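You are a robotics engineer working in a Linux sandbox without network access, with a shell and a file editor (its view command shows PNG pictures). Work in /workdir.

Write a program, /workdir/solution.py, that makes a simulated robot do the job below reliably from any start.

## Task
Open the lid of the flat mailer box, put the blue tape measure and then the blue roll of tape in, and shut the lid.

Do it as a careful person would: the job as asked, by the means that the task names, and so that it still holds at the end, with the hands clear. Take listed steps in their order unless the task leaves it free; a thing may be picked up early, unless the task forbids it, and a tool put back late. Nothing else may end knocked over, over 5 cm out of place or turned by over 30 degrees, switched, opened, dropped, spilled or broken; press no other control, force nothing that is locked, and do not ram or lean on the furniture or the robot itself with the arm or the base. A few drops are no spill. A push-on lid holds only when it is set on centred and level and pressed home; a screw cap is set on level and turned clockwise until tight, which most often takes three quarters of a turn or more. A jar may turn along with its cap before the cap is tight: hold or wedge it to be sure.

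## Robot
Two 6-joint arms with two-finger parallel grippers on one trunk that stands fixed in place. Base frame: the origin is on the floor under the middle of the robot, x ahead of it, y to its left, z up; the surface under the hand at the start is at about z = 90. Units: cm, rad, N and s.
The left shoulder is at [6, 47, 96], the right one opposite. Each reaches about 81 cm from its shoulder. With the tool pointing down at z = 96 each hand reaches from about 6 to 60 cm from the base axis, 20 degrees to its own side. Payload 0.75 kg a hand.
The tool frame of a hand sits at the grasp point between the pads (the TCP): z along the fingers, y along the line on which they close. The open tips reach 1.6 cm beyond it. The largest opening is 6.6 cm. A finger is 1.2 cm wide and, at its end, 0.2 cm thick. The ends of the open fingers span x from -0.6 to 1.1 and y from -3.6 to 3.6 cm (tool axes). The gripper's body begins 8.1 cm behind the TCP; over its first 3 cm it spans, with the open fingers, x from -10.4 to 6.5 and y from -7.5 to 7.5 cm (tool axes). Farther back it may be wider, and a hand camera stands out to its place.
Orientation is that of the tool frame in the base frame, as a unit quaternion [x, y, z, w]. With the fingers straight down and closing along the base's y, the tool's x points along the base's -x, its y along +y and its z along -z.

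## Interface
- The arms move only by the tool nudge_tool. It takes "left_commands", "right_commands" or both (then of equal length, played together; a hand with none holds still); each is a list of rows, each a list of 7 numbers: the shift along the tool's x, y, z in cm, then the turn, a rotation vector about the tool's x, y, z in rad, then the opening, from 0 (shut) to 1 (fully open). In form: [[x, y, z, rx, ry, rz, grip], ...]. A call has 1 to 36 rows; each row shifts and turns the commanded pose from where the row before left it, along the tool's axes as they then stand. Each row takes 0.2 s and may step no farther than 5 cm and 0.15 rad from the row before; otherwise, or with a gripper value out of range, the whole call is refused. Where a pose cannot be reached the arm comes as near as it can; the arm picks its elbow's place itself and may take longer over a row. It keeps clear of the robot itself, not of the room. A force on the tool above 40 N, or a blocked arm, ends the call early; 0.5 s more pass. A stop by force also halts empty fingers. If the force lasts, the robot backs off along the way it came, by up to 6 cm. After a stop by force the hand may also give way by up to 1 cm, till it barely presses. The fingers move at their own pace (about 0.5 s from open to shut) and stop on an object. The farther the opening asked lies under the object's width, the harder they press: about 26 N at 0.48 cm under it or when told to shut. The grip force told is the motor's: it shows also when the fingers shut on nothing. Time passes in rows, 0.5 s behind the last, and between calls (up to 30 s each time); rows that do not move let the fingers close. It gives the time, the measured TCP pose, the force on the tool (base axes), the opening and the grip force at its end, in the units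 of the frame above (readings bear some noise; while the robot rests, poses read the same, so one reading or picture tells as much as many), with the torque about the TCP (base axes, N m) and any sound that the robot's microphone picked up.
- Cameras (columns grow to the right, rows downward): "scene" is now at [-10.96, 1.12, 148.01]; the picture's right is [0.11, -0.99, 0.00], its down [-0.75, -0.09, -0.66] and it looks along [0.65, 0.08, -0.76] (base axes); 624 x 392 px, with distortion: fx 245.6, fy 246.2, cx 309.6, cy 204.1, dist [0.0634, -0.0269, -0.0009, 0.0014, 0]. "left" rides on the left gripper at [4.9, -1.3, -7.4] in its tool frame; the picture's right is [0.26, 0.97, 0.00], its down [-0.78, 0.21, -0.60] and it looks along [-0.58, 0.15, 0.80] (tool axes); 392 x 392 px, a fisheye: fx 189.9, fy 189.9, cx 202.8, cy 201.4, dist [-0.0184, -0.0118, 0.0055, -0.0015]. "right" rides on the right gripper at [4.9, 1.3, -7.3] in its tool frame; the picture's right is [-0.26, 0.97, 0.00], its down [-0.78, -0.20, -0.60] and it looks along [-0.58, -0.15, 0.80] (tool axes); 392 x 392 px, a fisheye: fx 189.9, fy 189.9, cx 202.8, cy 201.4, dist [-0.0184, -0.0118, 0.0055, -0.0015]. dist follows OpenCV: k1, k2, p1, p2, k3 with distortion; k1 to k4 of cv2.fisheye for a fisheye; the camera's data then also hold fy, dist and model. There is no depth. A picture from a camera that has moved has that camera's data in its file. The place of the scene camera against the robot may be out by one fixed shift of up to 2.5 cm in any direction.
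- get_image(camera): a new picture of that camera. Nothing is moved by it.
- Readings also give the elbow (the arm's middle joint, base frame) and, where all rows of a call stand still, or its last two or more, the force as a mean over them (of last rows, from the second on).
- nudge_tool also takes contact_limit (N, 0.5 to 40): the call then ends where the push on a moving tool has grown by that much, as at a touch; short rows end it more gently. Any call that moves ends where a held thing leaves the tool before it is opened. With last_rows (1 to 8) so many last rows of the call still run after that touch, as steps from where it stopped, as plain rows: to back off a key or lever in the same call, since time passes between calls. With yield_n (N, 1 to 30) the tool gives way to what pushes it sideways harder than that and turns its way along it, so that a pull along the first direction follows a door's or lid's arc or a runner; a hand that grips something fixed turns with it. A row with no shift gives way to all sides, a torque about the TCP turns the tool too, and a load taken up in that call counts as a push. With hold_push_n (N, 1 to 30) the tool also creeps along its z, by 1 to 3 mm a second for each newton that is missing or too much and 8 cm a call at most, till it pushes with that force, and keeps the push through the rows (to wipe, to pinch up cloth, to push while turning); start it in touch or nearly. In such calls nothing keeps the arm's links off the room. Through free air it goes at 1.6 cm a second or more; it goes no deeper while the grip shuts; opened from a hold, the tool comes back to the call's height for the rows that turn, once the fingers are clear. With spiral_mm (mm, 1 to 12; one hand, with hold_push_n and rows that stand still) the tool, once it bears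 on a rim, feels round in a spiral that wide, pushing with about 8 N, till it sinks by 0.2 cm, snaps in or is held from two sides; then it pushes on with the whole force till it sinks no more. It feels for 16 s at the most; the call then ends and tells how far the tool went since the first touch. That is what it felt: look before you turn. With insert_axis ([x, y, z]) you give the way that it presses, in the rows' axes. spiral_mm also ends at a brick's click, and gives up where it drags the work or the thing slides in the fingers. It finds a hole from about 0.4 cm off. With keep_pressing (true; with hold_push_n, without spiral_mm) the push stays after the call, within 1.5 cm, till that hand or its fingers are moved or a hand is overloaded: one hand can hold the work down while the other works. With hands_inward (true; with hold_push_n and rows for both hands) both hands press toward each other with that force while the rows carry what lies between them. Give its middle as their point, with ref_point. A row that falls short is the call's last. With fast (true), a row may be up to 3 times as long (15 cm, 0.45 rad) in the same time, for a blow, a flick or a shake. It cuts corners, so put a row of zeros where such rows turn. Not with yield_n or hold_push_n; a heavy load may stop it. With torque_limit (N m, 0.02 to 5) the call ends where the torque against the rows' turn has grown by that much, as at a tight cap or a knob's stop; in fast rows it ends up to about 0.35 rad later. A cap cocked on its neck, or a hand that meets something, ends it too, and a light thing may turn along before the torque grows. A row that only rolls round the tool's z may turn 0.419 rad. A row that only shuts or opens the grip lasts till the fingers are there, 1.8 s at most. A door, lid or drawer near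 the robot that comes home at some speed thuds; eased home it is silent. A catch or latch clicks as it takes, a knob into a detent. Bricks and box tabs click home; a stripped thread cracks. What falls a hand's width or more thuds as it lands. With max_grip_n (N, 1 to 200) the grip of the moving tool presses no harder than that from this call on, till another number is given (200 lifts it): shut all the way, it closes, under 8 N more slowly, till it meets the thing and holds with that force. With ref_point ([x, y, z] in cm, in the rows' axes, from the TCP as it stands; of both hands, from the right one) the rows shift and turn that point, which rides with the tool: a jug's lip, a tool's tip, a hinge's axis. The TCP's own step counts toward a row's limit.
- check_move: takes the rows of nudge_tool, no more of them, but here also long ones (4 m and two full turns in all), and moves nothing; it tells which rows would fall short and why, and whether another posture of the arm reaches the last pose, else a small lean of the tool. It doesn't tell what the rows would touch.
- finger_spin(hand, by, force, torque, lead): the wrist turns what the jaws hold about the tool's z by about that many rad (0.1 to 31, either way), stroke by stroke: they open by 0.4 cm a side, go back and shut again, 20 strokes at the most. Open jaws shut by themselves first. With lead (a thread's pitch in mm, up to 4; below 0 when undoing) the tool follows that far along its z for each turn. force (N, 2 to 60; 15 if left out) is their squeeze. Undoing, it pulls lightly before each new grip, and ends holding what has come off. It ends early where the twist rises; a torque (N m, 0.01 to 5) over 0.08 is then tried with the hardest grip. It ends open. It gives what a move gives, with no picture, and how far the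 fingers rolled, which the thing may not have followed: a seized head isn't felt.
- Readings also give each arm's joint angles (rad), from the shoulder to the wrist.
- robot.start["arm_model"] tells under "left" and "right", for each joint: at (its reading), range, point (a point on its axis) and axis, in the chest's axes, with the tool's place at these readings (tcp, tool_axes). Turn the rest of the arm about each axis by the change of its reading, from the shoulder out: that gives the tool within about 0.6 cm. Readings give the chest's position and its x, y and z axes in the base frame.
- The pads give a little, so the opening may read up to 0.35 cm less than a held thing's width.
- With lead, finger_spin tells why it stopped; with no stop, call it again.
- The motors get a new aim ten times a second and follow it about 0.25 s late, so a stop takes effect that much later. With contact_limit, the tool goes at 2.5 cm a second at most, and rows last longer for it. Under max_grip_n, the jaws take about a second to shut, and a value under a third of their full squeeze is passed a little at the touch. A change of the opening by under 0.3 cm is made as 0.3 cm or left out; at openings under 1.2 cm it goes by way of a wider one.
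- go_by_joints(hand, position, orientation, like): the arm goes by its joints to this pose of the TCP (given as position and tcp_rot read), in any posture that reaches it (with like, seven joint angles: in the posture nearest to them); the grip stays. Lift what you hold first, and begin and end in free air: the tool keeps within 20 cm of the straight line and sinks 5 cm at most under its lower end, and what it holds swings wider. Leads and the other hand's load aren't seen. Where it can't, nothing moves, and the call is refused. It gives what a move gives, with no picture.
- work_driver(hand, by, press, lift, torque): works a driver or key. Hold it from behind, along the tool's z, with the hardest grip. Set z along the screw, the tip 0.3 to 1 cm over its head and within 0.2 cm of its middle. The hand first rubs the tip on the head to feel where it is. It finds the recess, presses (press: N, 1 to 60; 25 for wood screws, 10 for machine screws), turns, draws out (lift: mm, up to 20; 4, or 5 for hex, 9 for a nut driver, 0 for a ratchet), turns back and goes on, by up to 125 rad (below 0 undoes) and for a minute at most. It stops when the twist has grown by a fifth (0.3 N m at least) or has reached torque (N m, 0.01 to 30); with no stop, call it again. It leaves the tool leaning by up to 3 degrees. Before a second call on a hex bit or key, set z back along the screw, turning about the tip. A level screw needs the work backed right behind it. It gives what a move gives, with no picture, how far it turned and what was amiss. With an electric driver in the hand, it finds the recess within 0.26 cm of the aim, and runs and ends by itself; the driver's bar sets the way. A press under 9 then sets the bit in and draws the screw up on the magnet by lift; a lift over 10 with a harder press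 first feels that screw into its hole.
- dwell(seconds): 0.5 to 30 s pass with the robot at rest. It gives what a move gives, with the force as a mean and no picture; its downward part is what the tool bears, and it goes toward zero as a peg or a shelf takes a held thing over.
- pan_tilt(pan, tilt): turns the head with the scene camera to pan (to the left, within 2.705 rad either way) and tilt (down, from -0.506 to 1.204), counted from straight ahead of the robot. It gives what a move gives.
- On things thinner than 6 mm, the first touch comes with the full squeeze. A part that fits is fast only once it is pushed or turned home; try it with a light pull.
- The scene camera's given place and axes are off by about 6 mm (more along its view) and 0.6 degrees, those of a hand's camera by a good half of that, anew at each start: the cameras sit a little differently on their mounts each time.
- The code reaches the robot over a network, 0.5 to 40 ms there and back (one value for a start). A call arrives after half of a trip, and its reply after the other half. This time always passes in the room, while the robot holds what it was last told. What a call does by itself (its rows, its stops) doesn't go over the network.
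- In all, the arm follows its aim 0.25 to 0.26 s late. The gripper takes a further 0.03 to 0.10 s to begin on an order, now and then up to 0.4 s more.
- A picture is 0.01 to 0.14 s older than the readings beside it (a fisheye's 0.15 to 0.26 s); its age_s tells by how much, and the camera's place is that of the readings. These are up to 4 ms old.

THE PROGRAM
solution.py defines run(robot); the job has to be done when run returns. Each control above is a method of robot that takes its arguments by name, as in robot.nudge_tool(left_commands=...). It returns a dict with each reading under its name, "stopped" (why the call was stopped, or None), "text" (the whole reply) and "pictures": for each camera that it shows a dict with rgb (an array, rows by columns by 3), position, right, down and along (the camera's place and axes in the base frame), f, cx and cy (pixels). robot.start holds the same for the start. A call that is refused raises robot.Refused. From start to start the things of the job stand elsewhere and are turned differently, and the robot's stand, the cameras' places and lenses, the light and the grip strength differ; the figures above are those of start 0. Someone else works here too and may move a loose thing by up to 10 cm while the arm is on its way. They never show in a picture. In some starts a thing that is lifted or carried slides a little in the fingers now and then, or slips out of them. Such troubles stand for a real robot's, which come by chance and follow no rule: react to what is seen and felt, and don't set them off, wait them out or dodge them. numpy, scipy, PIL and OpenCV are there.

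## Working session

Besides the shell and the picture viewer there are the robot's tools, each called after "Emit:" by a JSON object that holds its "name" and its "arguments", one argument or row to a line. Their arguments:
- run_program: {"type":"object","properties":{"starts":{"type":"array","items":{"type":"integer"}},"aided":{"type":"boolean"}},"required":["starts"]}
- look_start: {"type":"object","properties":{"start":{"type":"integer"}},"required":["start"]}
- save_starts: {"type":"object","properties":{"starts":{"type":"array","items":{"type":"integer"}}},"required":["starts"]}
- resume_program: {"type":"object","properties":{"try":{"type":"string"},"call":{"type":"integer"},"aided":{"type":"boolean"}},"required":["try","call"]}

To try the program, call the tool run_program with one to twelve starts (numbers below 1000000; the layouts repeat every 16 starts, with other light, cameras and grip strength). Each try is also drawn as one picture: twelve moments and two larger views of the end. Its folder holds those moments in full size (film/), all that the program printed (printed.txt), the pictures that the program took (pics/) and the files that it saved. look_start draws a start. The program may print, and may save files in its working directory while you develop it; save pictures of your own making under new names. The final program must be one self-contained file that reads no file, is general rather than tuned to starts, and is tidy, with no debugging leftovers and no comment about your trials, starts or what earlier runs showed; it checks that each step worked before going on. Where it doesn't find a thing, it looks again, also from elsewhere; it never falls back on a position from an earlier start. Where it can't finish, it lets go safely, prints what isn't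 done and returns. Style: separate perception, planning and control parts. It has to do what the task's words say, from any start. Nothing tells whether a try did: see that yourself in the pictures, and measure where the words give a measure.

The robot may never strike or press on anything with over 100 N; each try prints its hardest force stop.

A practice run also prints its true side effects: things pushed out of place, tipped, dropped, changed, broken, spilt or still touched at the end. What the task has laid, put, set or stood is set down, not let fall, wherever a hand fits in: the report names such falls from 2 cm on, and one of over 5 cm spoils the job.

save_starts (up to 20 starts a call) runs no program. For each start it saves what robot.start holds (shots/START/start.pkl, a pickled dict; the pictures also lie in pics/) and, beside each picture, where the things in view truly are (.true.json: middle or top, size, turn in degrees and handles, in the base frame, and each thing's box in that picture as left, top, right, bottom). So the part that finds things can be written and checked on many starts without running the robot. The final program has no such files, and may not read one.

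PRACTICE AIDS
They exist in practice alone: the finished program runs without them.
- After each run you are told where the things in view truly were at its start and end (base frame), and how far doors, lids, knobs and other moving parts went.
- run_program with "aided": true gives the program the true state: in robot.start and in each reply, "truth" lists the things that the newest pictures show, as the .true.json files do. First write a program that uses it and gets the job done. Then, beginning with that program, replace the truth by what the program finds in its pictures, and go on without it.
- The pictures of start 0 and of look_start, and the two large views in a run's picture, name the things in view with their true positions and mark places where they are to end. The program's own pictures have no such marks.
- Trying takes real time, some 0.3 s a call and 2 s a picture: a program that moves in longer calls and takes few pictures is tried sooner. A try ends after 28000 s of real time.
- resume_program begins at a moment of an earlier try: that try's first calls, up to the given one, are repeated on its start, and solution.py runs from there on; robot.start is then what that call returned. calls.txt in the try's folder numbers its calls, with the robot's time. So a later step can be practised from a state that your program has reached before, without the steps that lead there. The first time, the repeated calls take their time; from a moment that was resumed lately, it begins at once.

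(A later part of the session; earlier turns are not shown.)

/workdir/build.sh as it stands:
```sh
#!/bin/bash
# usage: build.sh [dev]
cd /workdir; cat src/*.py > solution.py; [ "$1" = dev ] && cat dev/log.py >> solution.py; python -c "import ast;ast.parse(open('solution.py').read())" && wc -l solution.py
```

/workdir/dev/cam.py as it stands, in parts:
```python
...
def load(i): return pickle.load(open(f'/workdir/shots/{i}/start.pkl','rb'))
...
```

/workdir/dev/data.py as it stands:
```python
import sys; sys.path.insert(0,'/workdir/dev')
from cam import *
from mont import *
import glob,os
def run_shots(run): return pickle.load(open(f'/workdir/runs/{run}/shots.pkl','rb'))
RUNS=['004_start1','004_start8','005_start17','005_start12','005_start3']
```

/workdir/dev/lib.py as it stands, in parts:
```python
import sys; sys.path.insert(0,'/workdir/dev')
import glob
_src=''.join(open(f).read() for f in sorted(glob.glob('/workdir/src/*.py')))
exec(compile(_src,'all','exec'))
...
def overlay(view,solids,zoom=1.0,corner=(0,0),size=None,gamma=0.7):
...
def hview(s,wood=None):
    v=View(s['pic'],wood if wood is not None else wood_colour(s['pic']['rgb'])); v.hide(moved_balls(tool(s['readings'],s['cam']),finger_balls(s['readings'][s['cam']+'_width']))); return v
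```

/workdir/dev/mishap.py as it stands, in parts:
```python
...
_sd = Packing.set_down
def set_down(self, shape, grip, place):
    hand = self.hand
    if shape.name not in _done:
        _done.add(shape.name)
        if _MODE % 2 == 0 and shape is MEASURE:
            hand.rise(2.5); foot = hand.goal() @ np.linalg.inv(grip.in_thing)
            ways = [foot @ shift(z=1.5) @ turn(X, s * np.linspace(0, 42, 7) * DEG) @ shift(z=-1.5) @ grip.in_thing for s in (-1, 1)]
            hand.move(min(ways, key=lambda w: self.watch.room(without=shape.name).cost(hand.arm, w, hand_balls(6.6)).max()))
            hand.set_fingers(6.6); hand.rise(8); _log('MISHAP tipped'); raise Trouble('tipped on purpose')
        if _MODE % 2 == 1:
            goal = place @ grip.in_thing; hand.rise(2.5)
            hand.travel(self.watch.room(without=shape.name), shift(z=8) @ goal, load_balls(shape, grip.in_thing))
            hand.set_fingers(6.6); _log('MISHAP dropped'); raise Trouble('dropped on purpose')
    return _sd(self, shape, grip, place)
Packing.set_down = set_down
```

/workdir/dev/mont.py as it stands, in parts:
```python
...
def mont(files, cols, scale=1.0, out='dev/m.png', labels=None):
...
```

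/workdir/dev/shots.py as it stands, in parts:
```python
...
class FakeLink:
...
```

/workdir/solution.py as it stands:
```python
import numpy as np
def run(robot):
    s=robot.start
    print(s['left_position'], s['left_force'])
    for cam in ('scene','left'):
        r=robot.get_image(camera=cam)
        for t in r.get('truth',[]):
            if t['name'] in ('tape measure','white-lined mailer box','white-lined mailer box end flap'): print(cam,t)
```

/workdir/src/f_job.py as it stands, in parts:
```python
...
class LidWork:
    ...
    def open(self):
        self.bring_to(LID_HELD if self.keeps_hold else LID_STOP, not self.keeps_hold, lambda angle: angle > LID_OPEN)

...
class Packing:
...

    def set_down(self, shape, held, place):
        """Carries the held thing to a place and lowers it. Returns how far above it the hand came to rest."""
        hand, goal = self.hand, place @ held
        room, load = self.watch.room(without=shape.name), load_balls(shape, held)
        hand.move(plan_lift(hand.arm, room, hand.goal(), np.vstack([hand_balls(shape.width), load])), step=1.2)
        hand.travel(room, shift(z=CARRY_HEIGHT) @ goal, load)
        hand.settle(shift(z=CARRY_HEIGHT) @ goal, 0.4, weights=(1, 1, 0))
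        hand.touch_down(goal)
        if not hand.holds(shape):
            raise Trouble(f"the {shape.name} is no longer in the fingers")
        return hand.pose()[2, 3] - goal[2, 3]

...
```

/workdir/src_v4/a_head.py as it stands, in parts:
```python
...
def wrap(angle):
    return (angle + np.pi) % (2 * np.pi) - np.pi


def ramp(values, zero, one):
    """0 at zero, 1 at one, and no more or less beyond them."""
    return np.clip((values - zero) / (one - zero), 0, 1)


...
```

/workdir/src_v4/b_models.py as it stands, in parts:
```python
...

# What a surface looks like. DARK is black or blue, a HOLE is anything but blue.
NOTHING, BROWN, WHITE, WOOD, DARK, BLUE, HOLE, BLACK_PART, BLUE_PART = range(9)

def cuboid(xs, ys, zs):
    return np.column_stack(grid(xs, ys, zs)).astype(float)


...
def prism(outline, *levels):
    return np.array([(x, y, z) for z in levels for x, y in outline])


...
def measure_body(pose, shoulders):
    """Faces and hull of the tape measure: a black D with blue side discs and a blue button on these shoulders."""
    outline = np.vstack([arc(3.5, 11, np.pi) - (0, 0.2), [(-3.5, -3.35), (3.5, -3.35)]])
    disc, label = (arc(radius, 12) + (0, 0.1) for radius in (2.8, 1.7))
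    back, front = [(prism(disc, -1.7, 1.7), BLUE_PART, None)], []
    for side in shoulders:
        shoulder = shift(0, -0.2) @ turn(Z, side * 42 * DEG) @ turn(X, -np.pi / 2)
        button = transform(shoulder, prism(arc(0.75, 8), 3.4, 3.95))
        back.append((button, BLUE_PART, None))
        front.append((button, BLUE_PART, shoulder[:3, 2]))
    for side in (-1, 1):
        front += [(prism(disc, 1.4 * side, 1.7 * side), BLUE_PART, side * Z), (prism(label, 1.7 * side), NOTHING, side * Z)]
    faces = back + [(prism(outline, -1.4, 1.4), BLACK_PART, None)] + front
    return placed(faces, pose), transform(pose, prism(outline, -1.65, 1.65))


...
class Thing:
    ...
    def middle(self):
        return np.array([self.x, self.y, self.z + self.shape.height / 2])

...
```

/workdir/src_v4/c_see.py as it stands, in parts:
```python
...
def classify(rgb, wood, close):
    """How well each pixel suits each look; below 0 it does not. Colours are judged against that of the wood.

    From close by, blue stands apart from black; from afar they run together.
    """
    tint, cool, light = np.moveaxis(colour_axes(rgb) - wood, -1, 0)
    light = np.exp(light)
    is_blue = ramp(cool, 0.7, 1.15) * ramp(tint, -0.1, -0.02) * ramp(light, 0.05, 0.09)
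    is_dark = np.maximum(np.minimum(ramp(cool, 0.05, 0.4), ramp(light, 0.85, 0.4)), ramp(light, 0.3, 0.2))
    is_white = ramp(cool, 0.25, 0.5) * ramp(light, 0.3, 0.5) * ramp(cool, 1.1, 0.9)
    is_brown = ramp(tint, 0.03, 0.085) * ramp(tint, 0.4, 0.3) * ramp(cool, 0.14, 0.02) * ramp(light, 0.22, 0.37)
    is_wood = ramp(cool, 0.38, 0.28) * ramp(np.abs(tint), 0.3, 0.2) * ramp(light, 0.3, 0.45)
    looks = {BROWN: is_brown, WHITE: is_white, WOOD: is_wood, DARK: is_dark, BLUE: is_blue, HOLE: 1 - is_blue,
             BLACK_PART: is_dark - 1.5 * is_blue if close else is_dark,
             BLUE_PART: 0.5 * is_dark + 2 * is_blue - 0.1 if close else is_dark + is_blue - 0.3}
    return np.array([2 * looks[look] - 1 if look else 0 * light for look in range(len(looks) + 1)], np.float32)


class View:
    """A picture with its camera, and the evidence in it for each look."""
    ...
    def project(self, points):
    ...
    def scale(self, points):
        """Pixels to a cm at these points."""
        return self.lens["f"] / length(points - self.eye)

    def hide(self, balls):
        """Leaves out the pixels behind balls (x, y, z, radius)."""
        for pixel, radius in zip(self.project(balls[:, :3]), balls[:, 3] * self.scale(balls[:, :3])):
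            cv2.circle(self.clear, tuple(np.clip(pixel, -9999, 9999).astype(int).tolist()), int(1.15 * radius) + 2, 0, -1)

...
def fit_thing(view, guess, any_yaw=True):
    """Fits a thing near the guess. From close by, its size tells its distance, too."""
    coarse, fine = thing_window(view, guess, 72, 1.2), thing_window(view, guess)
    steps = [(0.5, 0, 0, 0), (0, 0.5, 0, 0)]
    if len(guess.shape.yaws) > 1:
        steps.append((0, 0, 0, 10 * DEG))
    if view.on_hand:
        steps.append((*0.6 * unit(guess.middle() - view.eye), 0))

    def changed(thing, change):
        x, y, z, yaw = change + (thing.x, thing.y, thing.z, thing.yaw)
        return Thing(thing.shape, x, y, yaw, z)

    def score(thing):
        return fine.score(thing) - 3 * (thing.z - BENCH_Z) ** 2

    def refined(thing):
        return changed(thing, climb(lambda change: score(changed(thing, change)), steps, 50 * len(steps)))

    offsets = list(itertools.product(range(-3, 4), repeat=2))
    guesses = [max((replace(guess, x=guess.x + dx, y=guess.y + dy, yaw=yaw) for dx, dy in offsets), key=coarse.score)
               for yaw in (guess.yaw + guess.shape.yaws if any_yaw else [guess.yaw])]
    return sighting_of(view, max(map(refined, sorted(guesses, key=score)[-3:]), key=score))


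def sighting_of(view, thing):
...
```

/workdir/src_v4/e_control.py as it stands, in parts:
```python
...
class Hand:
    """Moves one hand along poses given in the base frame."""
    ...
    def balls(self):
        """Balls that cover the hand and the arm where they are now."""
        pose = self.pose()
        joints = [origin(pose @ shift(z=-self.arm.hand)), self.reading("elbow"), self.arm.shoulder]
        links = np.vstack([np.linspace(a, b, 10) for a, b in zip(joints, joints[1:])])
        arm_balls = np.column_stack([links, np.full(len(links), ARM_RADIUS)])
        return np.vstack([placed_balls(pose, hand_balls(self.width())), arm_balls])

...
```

```bash
cd /workdir/dev && cat > t_ly.py <<'E'
from shots import *
import multiprocessing as mp
if len(sys.argv)>1 and sys.argv[1].endswith('.py'): exec(open(sys.argv[1]).read())
K=[k for k in pickle.load(open('lying.pkl','rb')) if k['t']['tilt']==90 and k['t']['centre'][2]<91.8]
# drop near-duplicates
U=[]
for k in K:
    key=np.r_[k['t']['centre'][:2],k['t']['yaw']/5,k['s']['pic']['position']]
    if not any(np.abs(key-u['key']).max()<0.9 and u['run'][4:]==k['run'][4:] for u in U): k['key']=key; U.append(k)
def view_of(k):
    s=k['s']
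    if s['cam']=='scene':
        v=View(s['pic'],k['wood'],s['offset'])
        for side in('left','right'): v.hide(Hand(FakeLink(k['start'],s['readings']),side).balls())
        return v
    return hview(s,k['wood'])
def one(j):
    k=U[j]; t=k['t']; v=view_of(k); rng=np.random.default_rng(j)
    g=Thing(MEASURE_LYING,t['centre'][0]+rng.normal()*.5,t['centre'][1]+rng.normal()*.5,rng.uniform(-3,3))
    r=fit_thing(v,g); th=r.thing
    sc=v.scale(th.middle()); z=220/(14*sc); c=v.project(th.middle())-7*sc
    return np.array([th.x-t['centre'][0],th.y-t['centre'][1],th.z-90,(th.yaw/DEG-t['yaw']+180)%360-180,r.score]),overlay(v,[th],z,c,(220,220))
if __name__=='__main__':
    with mp.Pool(2) as p: R=p.map(one,range(len(U)))
    E=np.array([r[0] for r in R]); hand=np.array([k['s']['cam']!='scene' for k in U]); runs=np.array([k['run'][4:] for k in U])
    FLIP={'start308':0,'start12':0,'start37':0,'start105':0,'start97':0,'start98':0}
    try: FLIP.update(eval(open('flip.txt').read()))
    except Exception: pass
    e=(E[:,3]+np.array([FLIP[r] for r in runs])+180)%360-180
    for r in np.unique(runs):
        print(r,'hand',np.round(e[(runs==r)&hand]).astype(int),'scene',np.round(e[(runs==r)&~hand]).astype(int))
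    for m,n in((hand,'hand'),(~hand,'scene')): print(n,m.sum(),'bad>25:',(np.abs(e[m])>25).sum(),'>10:',(np.abs(e[m])>10).sum(),'rms of rest %.1f'%np.sqrt(np.mean(e[m][np.abs(e[m])<=25]**2)),'xyz rms',np.sqrt((E[m,:3]**2).mean(0)))
    order=np.argsort(-np.abs(e)*hand)[:35]
    mont([R[j][1] for j in order],7,1.0,'m0.png',['%s s%d %d'%(U[j]['run'][9:],U[j]['i'],e[j]) for j in order])
E
time python t_ly.py
```

```text
start105 hand [-101   19   25    5  -20   24   99  107    0   -6   39] scene [11  4]
start12 hand [ 1 -2 -2] scene [-113]
start308 hand [  1   0   1   3 -92   6   0 -94   1   2  -1  98   2 -94   1   0  31  23  95  -1  -1 -99   1  -4  -4  -3  -1 -13   0  -3   0  -1  -3  -3   6  -1 117 -85 -97 116 -82  -2   0 -22  -4 -28  -3  -3   3
   0   1  -1  -2  -1   0  -1  -2  -2   1  -2] scene [ 6  5 -9  7 -1  4  3 93 25 -5 -6  5  5  7  2  0  2]
start37 hand [ 6  2  6 21] scene [12 -3]
start97 hand [ 177  172  177  178 -174  -86   91  -84] scene [-179  177  170]
start98 hand [-167 -173 -175] scene [178]
hand 89 bad>25: 28 >10: 36 rms of rest 8.0 xyz rms [0.5  0.38 0.31]
scene 26 bad>25: 7 >10: 9 rms of rest 5.9 xyz rms [0.79 0.5  0.  ]
real	0m26.807s
user	0m50.406s
sys	0m1.047s
```

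```bash
cd /workdir/dev && echo "{'start97':180,'start98':180}" > flip.txt && python t_ly.py
```

```text
start105 hand [-101   19   25    5  -20   24   99  107    0   -6   39] scene [11  4]
start12 hand [ 1 -2 -2] scene [-113]
start308 hand [  1   0   1   3 -92   6   0 -94   1   2  -1  98   2 -94   1   0  31  23  95  -1  -1 -99   1  -4  -4  -3  -1 -13   0  -3   0  -1  -3  -3   6  -1 117 -85 -97 116 -82  -2   0 -22  -4 -28  -3  -3   3
   0   1  -1  -2  -1   0  -1  -2  -2   1  -2] scene [ 6  5 -9  7 -1  4  3 93 25 -5 -6  5  5  7  2  0  2]
start37 hand [ 6  2  6 21] scene [12 -3]
start97 hand [ -3  -8  -3  -2   6  94 -89  96] scene [  1  -3 -10]
start98 hand [13  7  5] scene [-2]
hand 89 bad>25: 20 >10: 29 rms of rest 7.9 xyz rms [0.5  0.38 0.31]
scene 26 bad>25: 3 >10: 5 rms of rest 5.8 xyz rms [0.79 0.5  0.  ]
```

View /workdir/dev/m0.png

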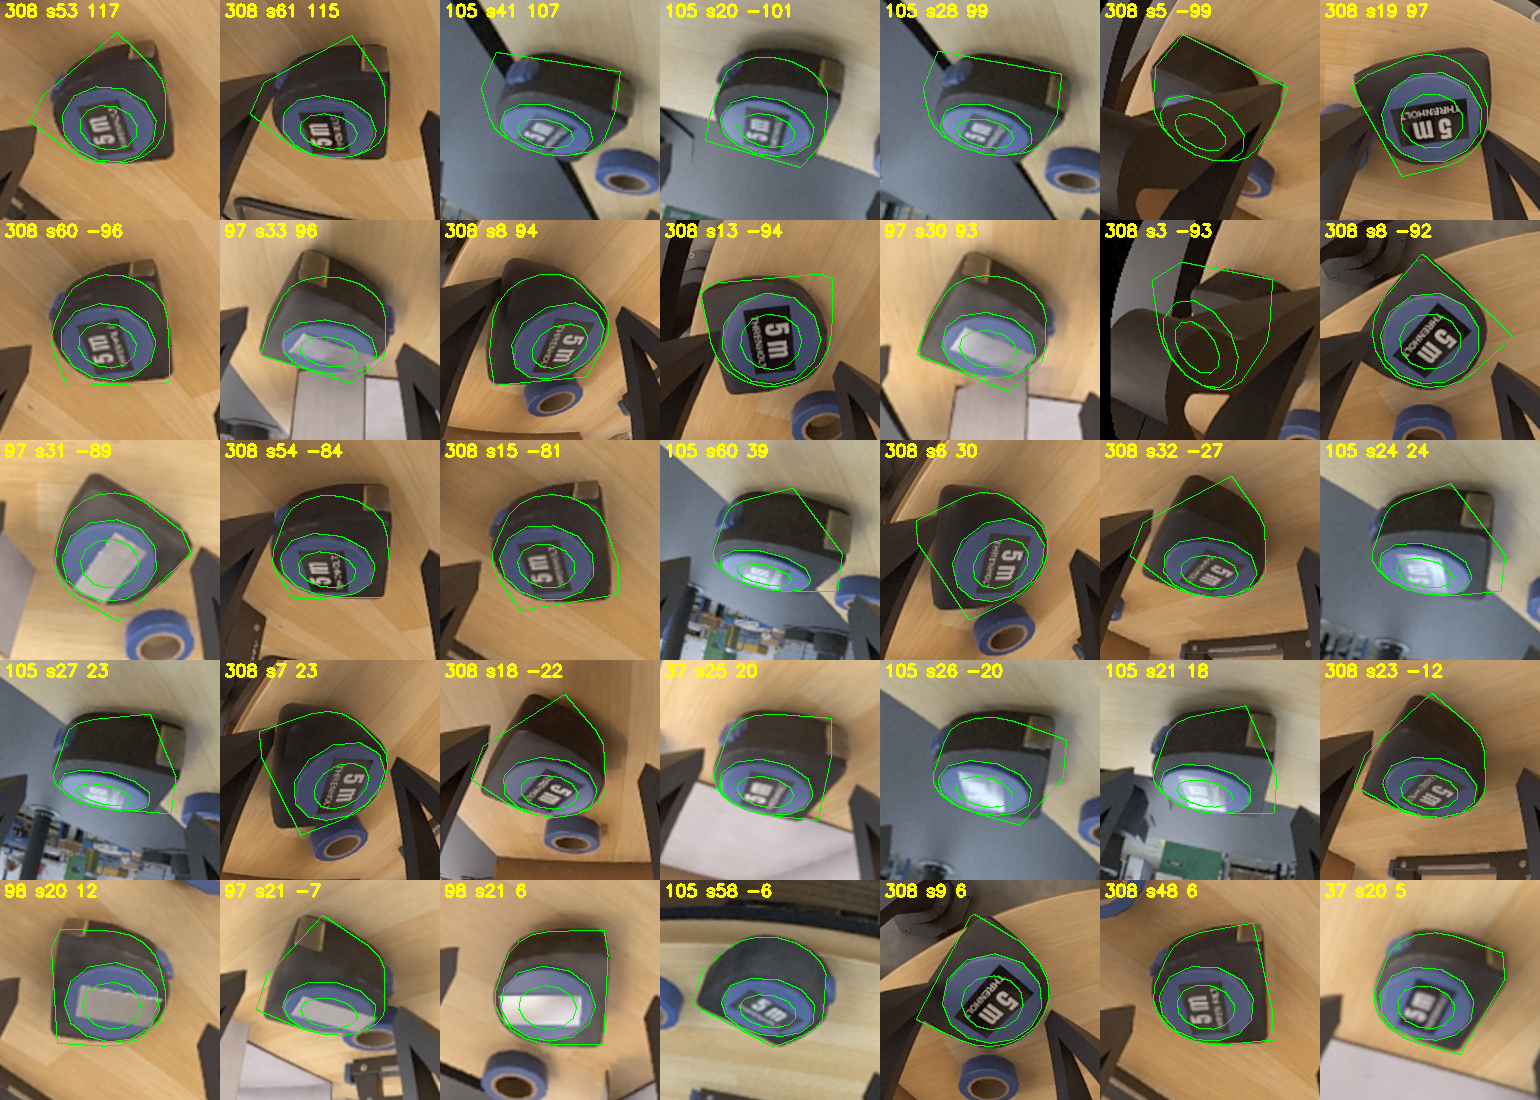

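```bash
cd /workdir/dev && cat > t_ly2.py <<'E'
exec(open('t_ly.py').read().split("if __name__")[0])
FLIP=eval(open('flip.txt').read())
def two(j):
    k=U[j]; t=k['t']; v=view_of(k); y=(t['yaw']+FLIP.get(k['run'][4:],0))*DEG
    R=[fit_thing(v,Thing(MEASURE_LYING,*t['centre'][:2],y+q*np.pi/2),any_yaw=False) for q in range(4)]
    th=R[0].thing; sc=v.scale(th.middle()); z=380/(12*sc); c=v.project(th.middle())-6*sc
    return [r.score-3*(r.thing.z-90)**2 for r in R],[wrap(r.thing.yaw-y)/DEG for r in R],overlay(v,[th],z,c,(380,380))
J=[j for j,k in enumerate(U) if k['s']['cam']!='scene']
with mp.Pool(2) as p: R=p.map(two,J)
S=np.array([r[0] for r in R]); Y_=np.array([r[1] for r in R]); m=S[:,0]-S[:,1:].max(1)
print('true start wins',(m>0).sum(),'of',len(m),'margins',np.percentile(m,[5,10,25,50,75]),'yaw err of true start >10:',(np.abs(Y_[:,0])>10).sum())
o=np.argsort(m)[:12]
for i in o: print(U[J[i]]['run'],U[J[i]]['i'],S[i],Y_[i].round())
mont([R[i][2] for i in o],4,1.0,'m0.png',['%s s%d %.1f'%(U[J[i]]['run'][9:],U[J[i]]['i'],m[i]) for i in o])
E
python t_ly2.py
```

```text
true start wins 79 of 89 margins [-0.54 -0.28  1.2   1.91  2.35] yaw err of true start >10: 7
030_start308 3 [2.46 2.5  2.56 3.59] [   7.  100. -175.  -97.]
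033_start97 33 [29.37 30.2  27.54 27.18] [   1.   97. -175.  -95.]
033_start105 26 [29.1  29.1  29.03 29.86] [  12.  107. -165.  -90.]
033_start97 30 [34.07 34.78 32.34 32.1 ] [  -1.   97. -174.  -93.]
033_start105 24 [28.32 28.01 28.12 28.94] [  13.  107. -170.  -91.]
033_start105 41 [29.55 29.98 28.53 27.62] [   3.  105. -158.  -91.]
033_start97 26 [28.48 28.89 26.18 27.56] [   4.   95. -172. -109.]
031_start308 5 [6.08 5.37 5.38 6.41] [  4. 120. 163. -93.]
033_start105 28 [28.82 29.13 28.55 28.09] [  16.  106. -163.  -92.]
033_start97 21 [28.19 28.46 26.1  25.97] [   6.   96. -161.  -76.]
031_start308 61 [35.33 34.51 32.83 35.27] [  0.  99. 174. -94.]
031_start308 54 [34.91 33.8  32.95 34.78] [   6.  100. -174.  -93.]
```

View /workdir/dev/m0.png

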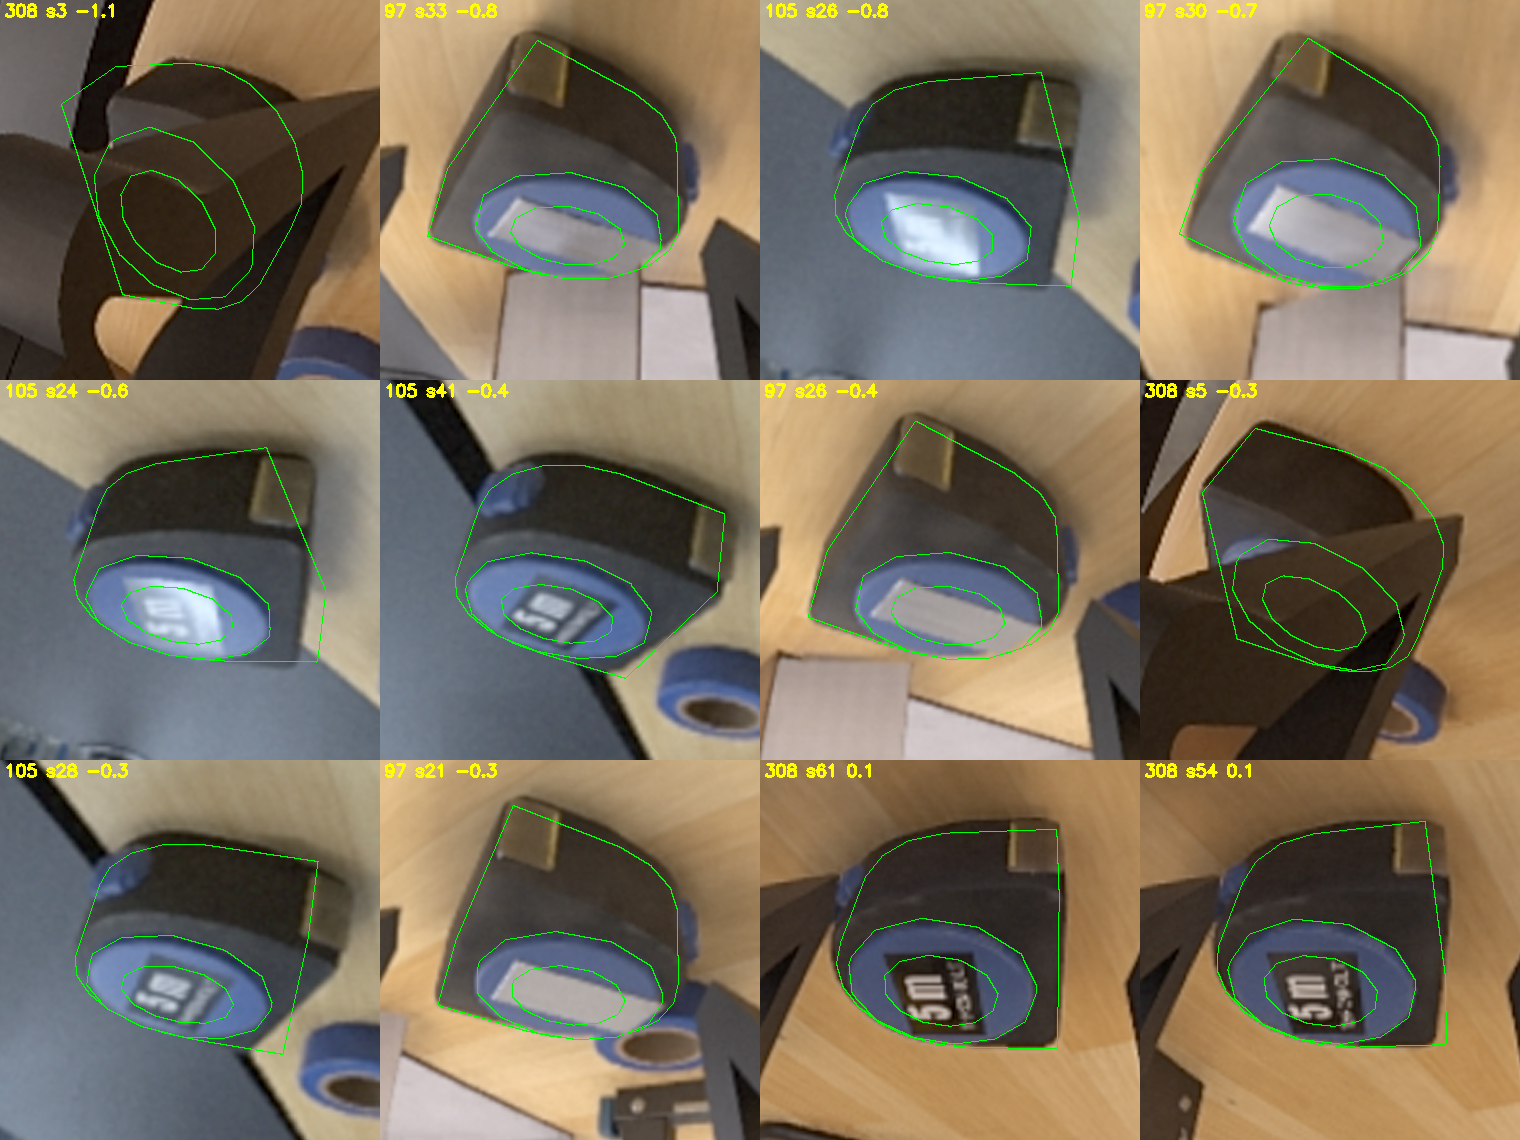

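```bash
cd /workdir && python - <<'E'
p='/workdir/src/b_models.py'; s=open(p).read()
s=s.replace('''# What a surface looks like. DARK is black or blue, a HOLE is anything but blue.
NOTHING, BROWN, WHITE, WOOD, DARK, BLUE, HOLE, BLACK_PART, BLUE_PART = range(9)''','''# What a surface looks like. DARK is black or blue, DULL is dark or brass, a HOLE is anything but blue.
NOTHING, BROWN, WHITE, WOOD, DARK, DULL, BLUE, HOLE, BLACK_PART, BLUE_PART = range(10)''')
s=s.replace('''    """Faces and hull of the tape measure: a black D with blue side discs and a blue button on these shoulders."""''',
'''    """Faces and hull of the tape measure: a black D with blue side discs, a brass hook, and a button on these shoulders."""''')
s=s.replace('''(prism(label, 1.7 * side), NOTHING, side * Z)]
''','''(prism(label, 1.7 * side), NOTHING, side * Z),
                  (cuboid((3.5 * side,), (-3.3, -1.6), (-1.1, 1.1)), DULL, side * X)]
''')
open(p,'w').write(s)
p='/workdir/src/c_see.py'; s=open(p).read()
s=s.replace('''DARK: is_dark, BLUE: is_blue, HOLE: 1 - is_blue,
             BLACK_PART''','''DARK: is_dark, BLUE: is_blue, HOLE: 1 - is_blue,
             DULL: np.maximum(is_dark, ramp(light, 0.58, 0.42)) - is_blue,
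             BLACK_PART''')
s=s.replace('''    return sighting_of(view, max(map(refined, sorted(guesses, key=score)[-3:]), key=score))
''','''    best = max(map(refined, sorted(guesses, key=score)[-3:]), key=score)
    turned = [replace(best, yaw=best.yaw + yaw) for yaw in guess.shape.yaws if yaw and any_yaw]
    return sighting_of(view, max([best, *map(refined, sorted(turned, key=score)[-3:])], key=score))
''')
open(p,'w').write(s)
E
cd dev; time python t_ly.py; python t_ly2.py; cat t_near.py
```

```text
start105 hand [ -1  -4 -10  -1  -7  -9  -1  -4  -3  -2   0] scene [13 -6]
start12 hand [ 1 -2  0] scene [-3]
start308 hand [  0   0   1   2   3   7   0   0   1   2  -1   0  -1 121  -2  -1  -1   0  -2  -1   3 -99  -4  -1   2  -1   1 -13   0   0   1  -1  -3  -3   6  -2  -1   6   0   3   3  -1  -2 -15  -4  -3   2  -2   2
   2   1  -1  -1  -2   0  -2   0  -1   2  -2] scene [ 6  4 -7  4 -2 -5  2 -4 -1 -2 -4  5  5 -5 89 -6  2]
start37 hand [8 8 3 7] scene [  8 -95]
start97 hand [ 1  6  5  7  3  5  6 10] scene [ -4   9 -93]
start98 hand [2 3 2] scene [-2]
hand 89 bad>25: 2 >10: 4 rms of rest 4.1 xyz rms [0.38 0.36 0.34]
scene 26 bad>25: 3 >10: 4 rms of rest 5.6 xyz rms [0.78 0.47 0.  ]
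true start wins 86 of 89 margins [0.4  0.69 1.34 1.71 2.24] yaw err of true start >10: 1
030_start308 3 [2.65 2.39 3.37 3.59] [  4.  81. 176. -97.]
031_start308 5 [5.88 5.51 5.25 6.28] [  3. 121. 172. -87.]
033_start105 26 [30.04 30.04 29.14 29.82] [  -4.  107. -163.  -90.]
033_start105 24 [29.55 29.33 28.53 28.92] [  -8.  106. -169.  -91.]
033_start105 21 [24.54 24.16 22.42 24.18] [  25.  108. -159.  -77.]
033_start105 28 [30.3  29.83 29.   28.09] [  -1.  108. -168.  -92.]
033_start97 33 [30.8  30.27 27.73 27.12] [   6.   95. -171.  -93.]
033_start105 41 [30.54 29.98 29.34 27.73] [   1.  105. -165.  -91.]
033_start105 27 [22.98 22.39 21.69 21.05] [  -1.  107. -173.  -80.]
015_start12 5 [40.81 40.1  37.14 36.94] [  -0.   90. -167.  -95.]
033_start97 30 [35.69 34.97 32.98 32.92] [   6.   92. -170.  -97.]
032_start308 62 [44.74 43.99 37.58 40.41] [  -3.   88. -177.  -90.]
"""Least clearance of the left hand to the true staple gun at the logged shots, and how far that moved."""
from shots import *
for f in sorted(sum([glob.glob(f'/workdir/runs/{a}*/shots.pkl') for a in sys.argv[1:]],[])):
    run=f.split('/')[-2]; d=pickle.load(open(f,'rb')); S=[s for s in d['shots'] if 'staple gun' in s['truth']]
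    if not S: continue
    g=S[0]['truth']['staple gun']; B=Block(shift(*g['centre'][:2],90)@turn(Z,g['yaw']*DEG),(-9.65,-1.4,0),(9.65,1.4,13))
    out=[]
    for i,s in enumerate(d['shots']):
        b=placed_balls(tool(s['readings'],'left'),hand_balls(s['readings']['left_width'])); c=B.distance(b[:,:3])-b[:,3]
        if c.min()<3: out.append(f"s{i}/{len(d['shots'])}:{s['tag'][:4]} {c.min():.1f} b{c.argmin()-36}")
    e=S[-1]['truth']['staple gun']; mv=np.hypot(*np.subtract(e['centre'],g['centre'])[:2])
    if out or mv>0: print(run,'L%d'%(int(run.split('start')[1])%16),'moved %.1f'%mv,*out,sep=' | ')
real	0m45.510s
user	1m19.860s
sys	0m1.056s
```

```bash
cd /workdir/dev && cat t_look.py; cat t_scene.py
```

```text
"""look_closely's decision on the benchmark hand views: with the right expectation, and with the thing displaced or of the other shape."""
from lib import *
import multiprocessing as mp
B=pickle.load(open('bench.pkl','rb'))
if len(sys.argv)>1: B=[b for b in B if any(b['run'].startswith(a) for a in sys.argv[1:])]
def decide(b,g):
    class W(Watch):
        def hand_view(s,h):
            v=hview(b,b['wood']); v.cover([s.things[n] for n in s.packed]); return v
        def note(s,t): pass
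    w=W(None,None); w.box=Box(**b['box']); w.things={k:Thing(SHAPES[t[0]],*t[1:]) for k,t in b['true'].items()}
    if b['name']==ROLL.name: w.packed={MEASURE.name}
    try: return w.look_closely(None,g)
    except Trouble: return None
def one(k):
    b=B[k]; t=b['true'][b['name']]; T=Thing(SHAPES[t[0]],*t[1:]); rng=np.random.default_rng(k); a=rng.uniform(0,7); r=rng.uniform(4,10)
    gs=[replace(T,x=T.x+rng.normal()*.6,y=T.y+rng.normal()*.6,yaw=T.yaw+rng.normal()*.1), replace(T,x=T.x+r*np.cos(a),y=T.y+r*np.sin(a))]
    if T.shape is not ROLL: gs.append(replace(gs[0],shape=MEASURE if T.shape is MEASURE_LYING else MEASURE_LYING))
    out=[]
    for j,g in enumerate(gs):
        f=decide(b,g)
        if f is None: out.append(f'{j}:none'); continue
        d=to_local(T.pose(),origin(f.pose())); y=0 if T.shape is ROLL else ((f.yaw-T.yaw)/DEG+90)%180-90
        if f.shape is not T.shape: out.append(f'{j}:shape')
        elif np.abs(d).max()>1.2 or abs(y)>9: out.append(f'{j}:{d} {y:.0f}')
    return out
if __name__=='__main__':
    with mp.Pool(2) as p:
        for b,o in zip(B,p.map(one,range(len(B)))):
            if o: print(b['run'],b['i'],b['name'][:4],'in box' if Box(**b['box']).depth_inside(np.array([*b['true'][b['name']][1:3],90]))>0 else '',o)
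    print(len(B),'views')
"""find_things on the saved start pictures, for variants of the evidence."""
from shots import *
import lib, multiprocessing as mp, os
from t_bench import variant
def mk(st,off):
    pic=st['pictures']['scene']; v=View(pic,wood_colour(pic['rgb']),off)
    for side in('left','right'): v.hide(Hand(FakeLink(st,st),side).balls())
    return v
def offset(i):
    st=load(i); tb=tbox(tdict(truth(i,'scene'))); b=find_shut_box(mk(st,0)); return np.array([tb.x-b.x,tb.y-b.y,90-b.z])
N=sorted(int(p.split('/')[-1]) for p in glob.glob('/workdir/shots/*') if p.split('/')[-1].isdigit())
OFF=pickle.load(open('off.pkl','rb')) if os.path.exists('off.pkl') else {}
def one(a):
    i,var=a
    if var: lib.classify=variant(*var)
    F=find_things(mk(load(i),OFF[i]),ORDER); out=[]
    for n,th in tthings(tdict(truth(i,'scene'))).items():
        if n in F:
            s=F[n]; f=s.thing
            out.append([f.shape is th.shape,f.x-th.x,f.y-th.y,wrap(2*(f.yaw-th.yaw))/2/DEG if th.shape is MEASURE else 0,s.score,s.agreement,s.blue_area])
        else: out.append([np.nan]*7)
    return out
if __name__=='__main__':
    new=[i for i in N if i not in OFF]
    with mp.Pool(2) as p: OFF.update(zip(new,p.map(offset,new)))
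    pickle.dump(OFF,open('off.pkl','wb'))
    for var in eval(sys.argv[1]):
        with mp.Pool(2) as p: R=np.array(p.map(one,[(i,var) for i in N]),float)
        print('variant',var)
        for k in range(2):
            r=R[:,k]; ok=r[:,0]==1
            print(' ',ORDER[k],'missing',[N[j] for j in np.flatnonzero(np.isnan(r[:,0]))],'wrong',[N[j] for j in np.flatnonzero(r[:,0]==0)],'rms',np.sqrt((r[ok,1:4]**2).mean(0)),'max',np.abs(r[ok,1:4]).max(0),'min',r[ok,4:].min(0))
```

```bash
cd /workdir/dev && sed -i "s#glob.glob('/workdir/src/\*.py')#glob.glob('/workdir/'+os.environ.get('SRC','src')+'/*.py')#; s#^import glob#import glob,os#" lib.py && (time SRC=src_v4 python t_look.py > /tmp/look_old.txt; time python t_look.py > /tmp/look_new.txt) 2>&1 | grep real; echo OLD; cat /tmp/look_old.txt; echo NEW; cat /tmp/look_new.txt
```

```text
Still running in the background as job /tmp/bash_jobs.1000/bf1dba28a2cc (pid 8820).
```

```bash
cat /tmp/bash_jobs.1000/bf1dba28a2cc/stdout | cut -c1-170; cd /workdir/dev; (SRC=src_v4 python t_scene.py "[None]"; python t_scene.py "[None]") 2>&1 | tail -8
```

```text
real	6m7.556s
real	9m41.249s
OLD
004_start1 33 roll in box ['1:none']
007_start3 14 tape  ['0:[ 1.23 -0.08  0.3 ] -3', '1:[ 1.23 -0.08  0.3 ] -3', '2:[ 1.23 -0.08  0.3 ] -3']
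007_start3 27 tape in box ['0:[ 1.26 -0.75  0.2 ] -0', '1:[ 1.26 -0.75  0.2 ] -0', '2:[ 1.26 -0.75  0.2 ] -0']
85 views
NEW
004_start1 33 roll in box ['1:none']
007_start3 27 tape in box ['0:[ 1.29 -0.73  0.16] -0', '1:[ 1.36 -0.72  0.11] 0', '2:[ 1.36 -0.72  0.11] 0']
009_start2 19 tape in box ['1:[0.7  0.12 1.3 ] 12']
85 views
variant None
  tape measure missing [] wrong [] rms [0.44 0.36 3.2 ] max [0.96 0.85 9.2 ] min [12.9   0.41  0.46]
  roll of tape missing [] wrong [] rms [0.33 0.24 0.  ] max [1.06 0.51 0.  ] min [10.2   0.84  1.81]
variant None
  tape measure missing [] wrong [] rms [0.37 0.28 2.94] max [0.93 0.58 5.47] min [14.99  0.45  0.47]
  roll of tape missing [] wrong [] rms [0.33 0.24 0.  ] max [1.06 0.51 0.  ] min [9.88 0.83 1.65]
```

```bash
cd /workdir && ./build.sh dev && cat dev/mishap.py && python - <<'E'
p='/workdir/dev/mishap.py'; s=open(p).read()
s=s.replace('def set_down(self, shape, grip, place):','def set_down(self, shape, held, place):').replace('grip.in_thing','held').replace('_sd(self, shape, grip, place)','_sd(self, shape, held, place)')
open(p,'w').write(s)
E
cat dev/mishap.py >> solution.py; grep -n "grip" dev/mishap.py; cat dev/sum.py
```

```text
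1666 solution.py

# ---------------- deliberate mishaps (practice only) ----------------
import os
_MODE = int(os.getcwd().split('start')[-1]) // 16
_done = set()
_sd = Packing.set_down
def set_down(self, shape, grip, place):
    hand = self.hand
    if shape.name not in _done:
        _done.add(shape.name)
        if _MODE % 2 == 0 and shape is MEASURE:
            hand.rise(2.5); foot = hand.goal() @ np.linalg.inv(grip.in_thing)
            ways = [foot @ shift(z=1.5) @ turn(X, s * np.linspace(0, 42, 7) * DEG) @ shift(z=-1.5) @ grip.in_thing for s in (-1, 1)]
            hand.move(min(ways, key=lambda w: self.watch.room(without=shape.name).cost(hand.arm, w, hand_balls(6.6)).max()))
            hand.set_fingers(6.6); hand.rise(8); _log('MISHAP tipped'); raise Trouble('tipped on purpose')
        if _MODE % 2 == 1:
            goal = place @ grip.in_thing; hand.rise(2.5)
            hand.travel(self.watch.room(without=shape.name), shift(z=8) @ goal, load_balls(shape, grip.in_thing))
            hand.set_fingers(6.6); _log('MISHAP dropped'); raise Trouble('dropped on purpose')
    return _sd(self, shape, grip, place)
Packing.set_down = set_down
"""Compact view of run logs: worst box errors, and all other lines."""
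import sys,glob,re,numpy as np
full='-f' in sys.argv
for d in sorted(sum([glob.glob(f'/workdir/runs/{a}*') for a in sys.argv[1:] if a!='-f'],[])):
    print('==',d.split('/')[-1]); errs=[]; lids=[]
    try: L=open(d+'/log.txt').read().split('\n')
    except FileNotFoundError: continue
    for l in L:
        m=re.match(r'#\d+ s\d+ box \[(.*?)\](?: err \[(.*)\])?',l)
        if m:
            lids.append(int(float(m[1].split()[3])))
            if m[2]: errs.append([float(x) for x in m[2].split()])
        elif full or re.search('STOP|calib|touch_down|fingers 0|round|lower False|cpu',l): print(re.sub(r'\s+',' ',l))
        elif 'close' in l:
            m=re.search(r'err \[(.*?)\]',l)
            if m:
                e=np.abs([float(x) for x in m[1].split()])
                if e[:3].max()>0.85 or e[3]>9: print('BIG',re.sub(r'\s+',' ',l))
    print('lids',*lids, '| worst box err',np.abs(errs).max(0) if errs else '')
```

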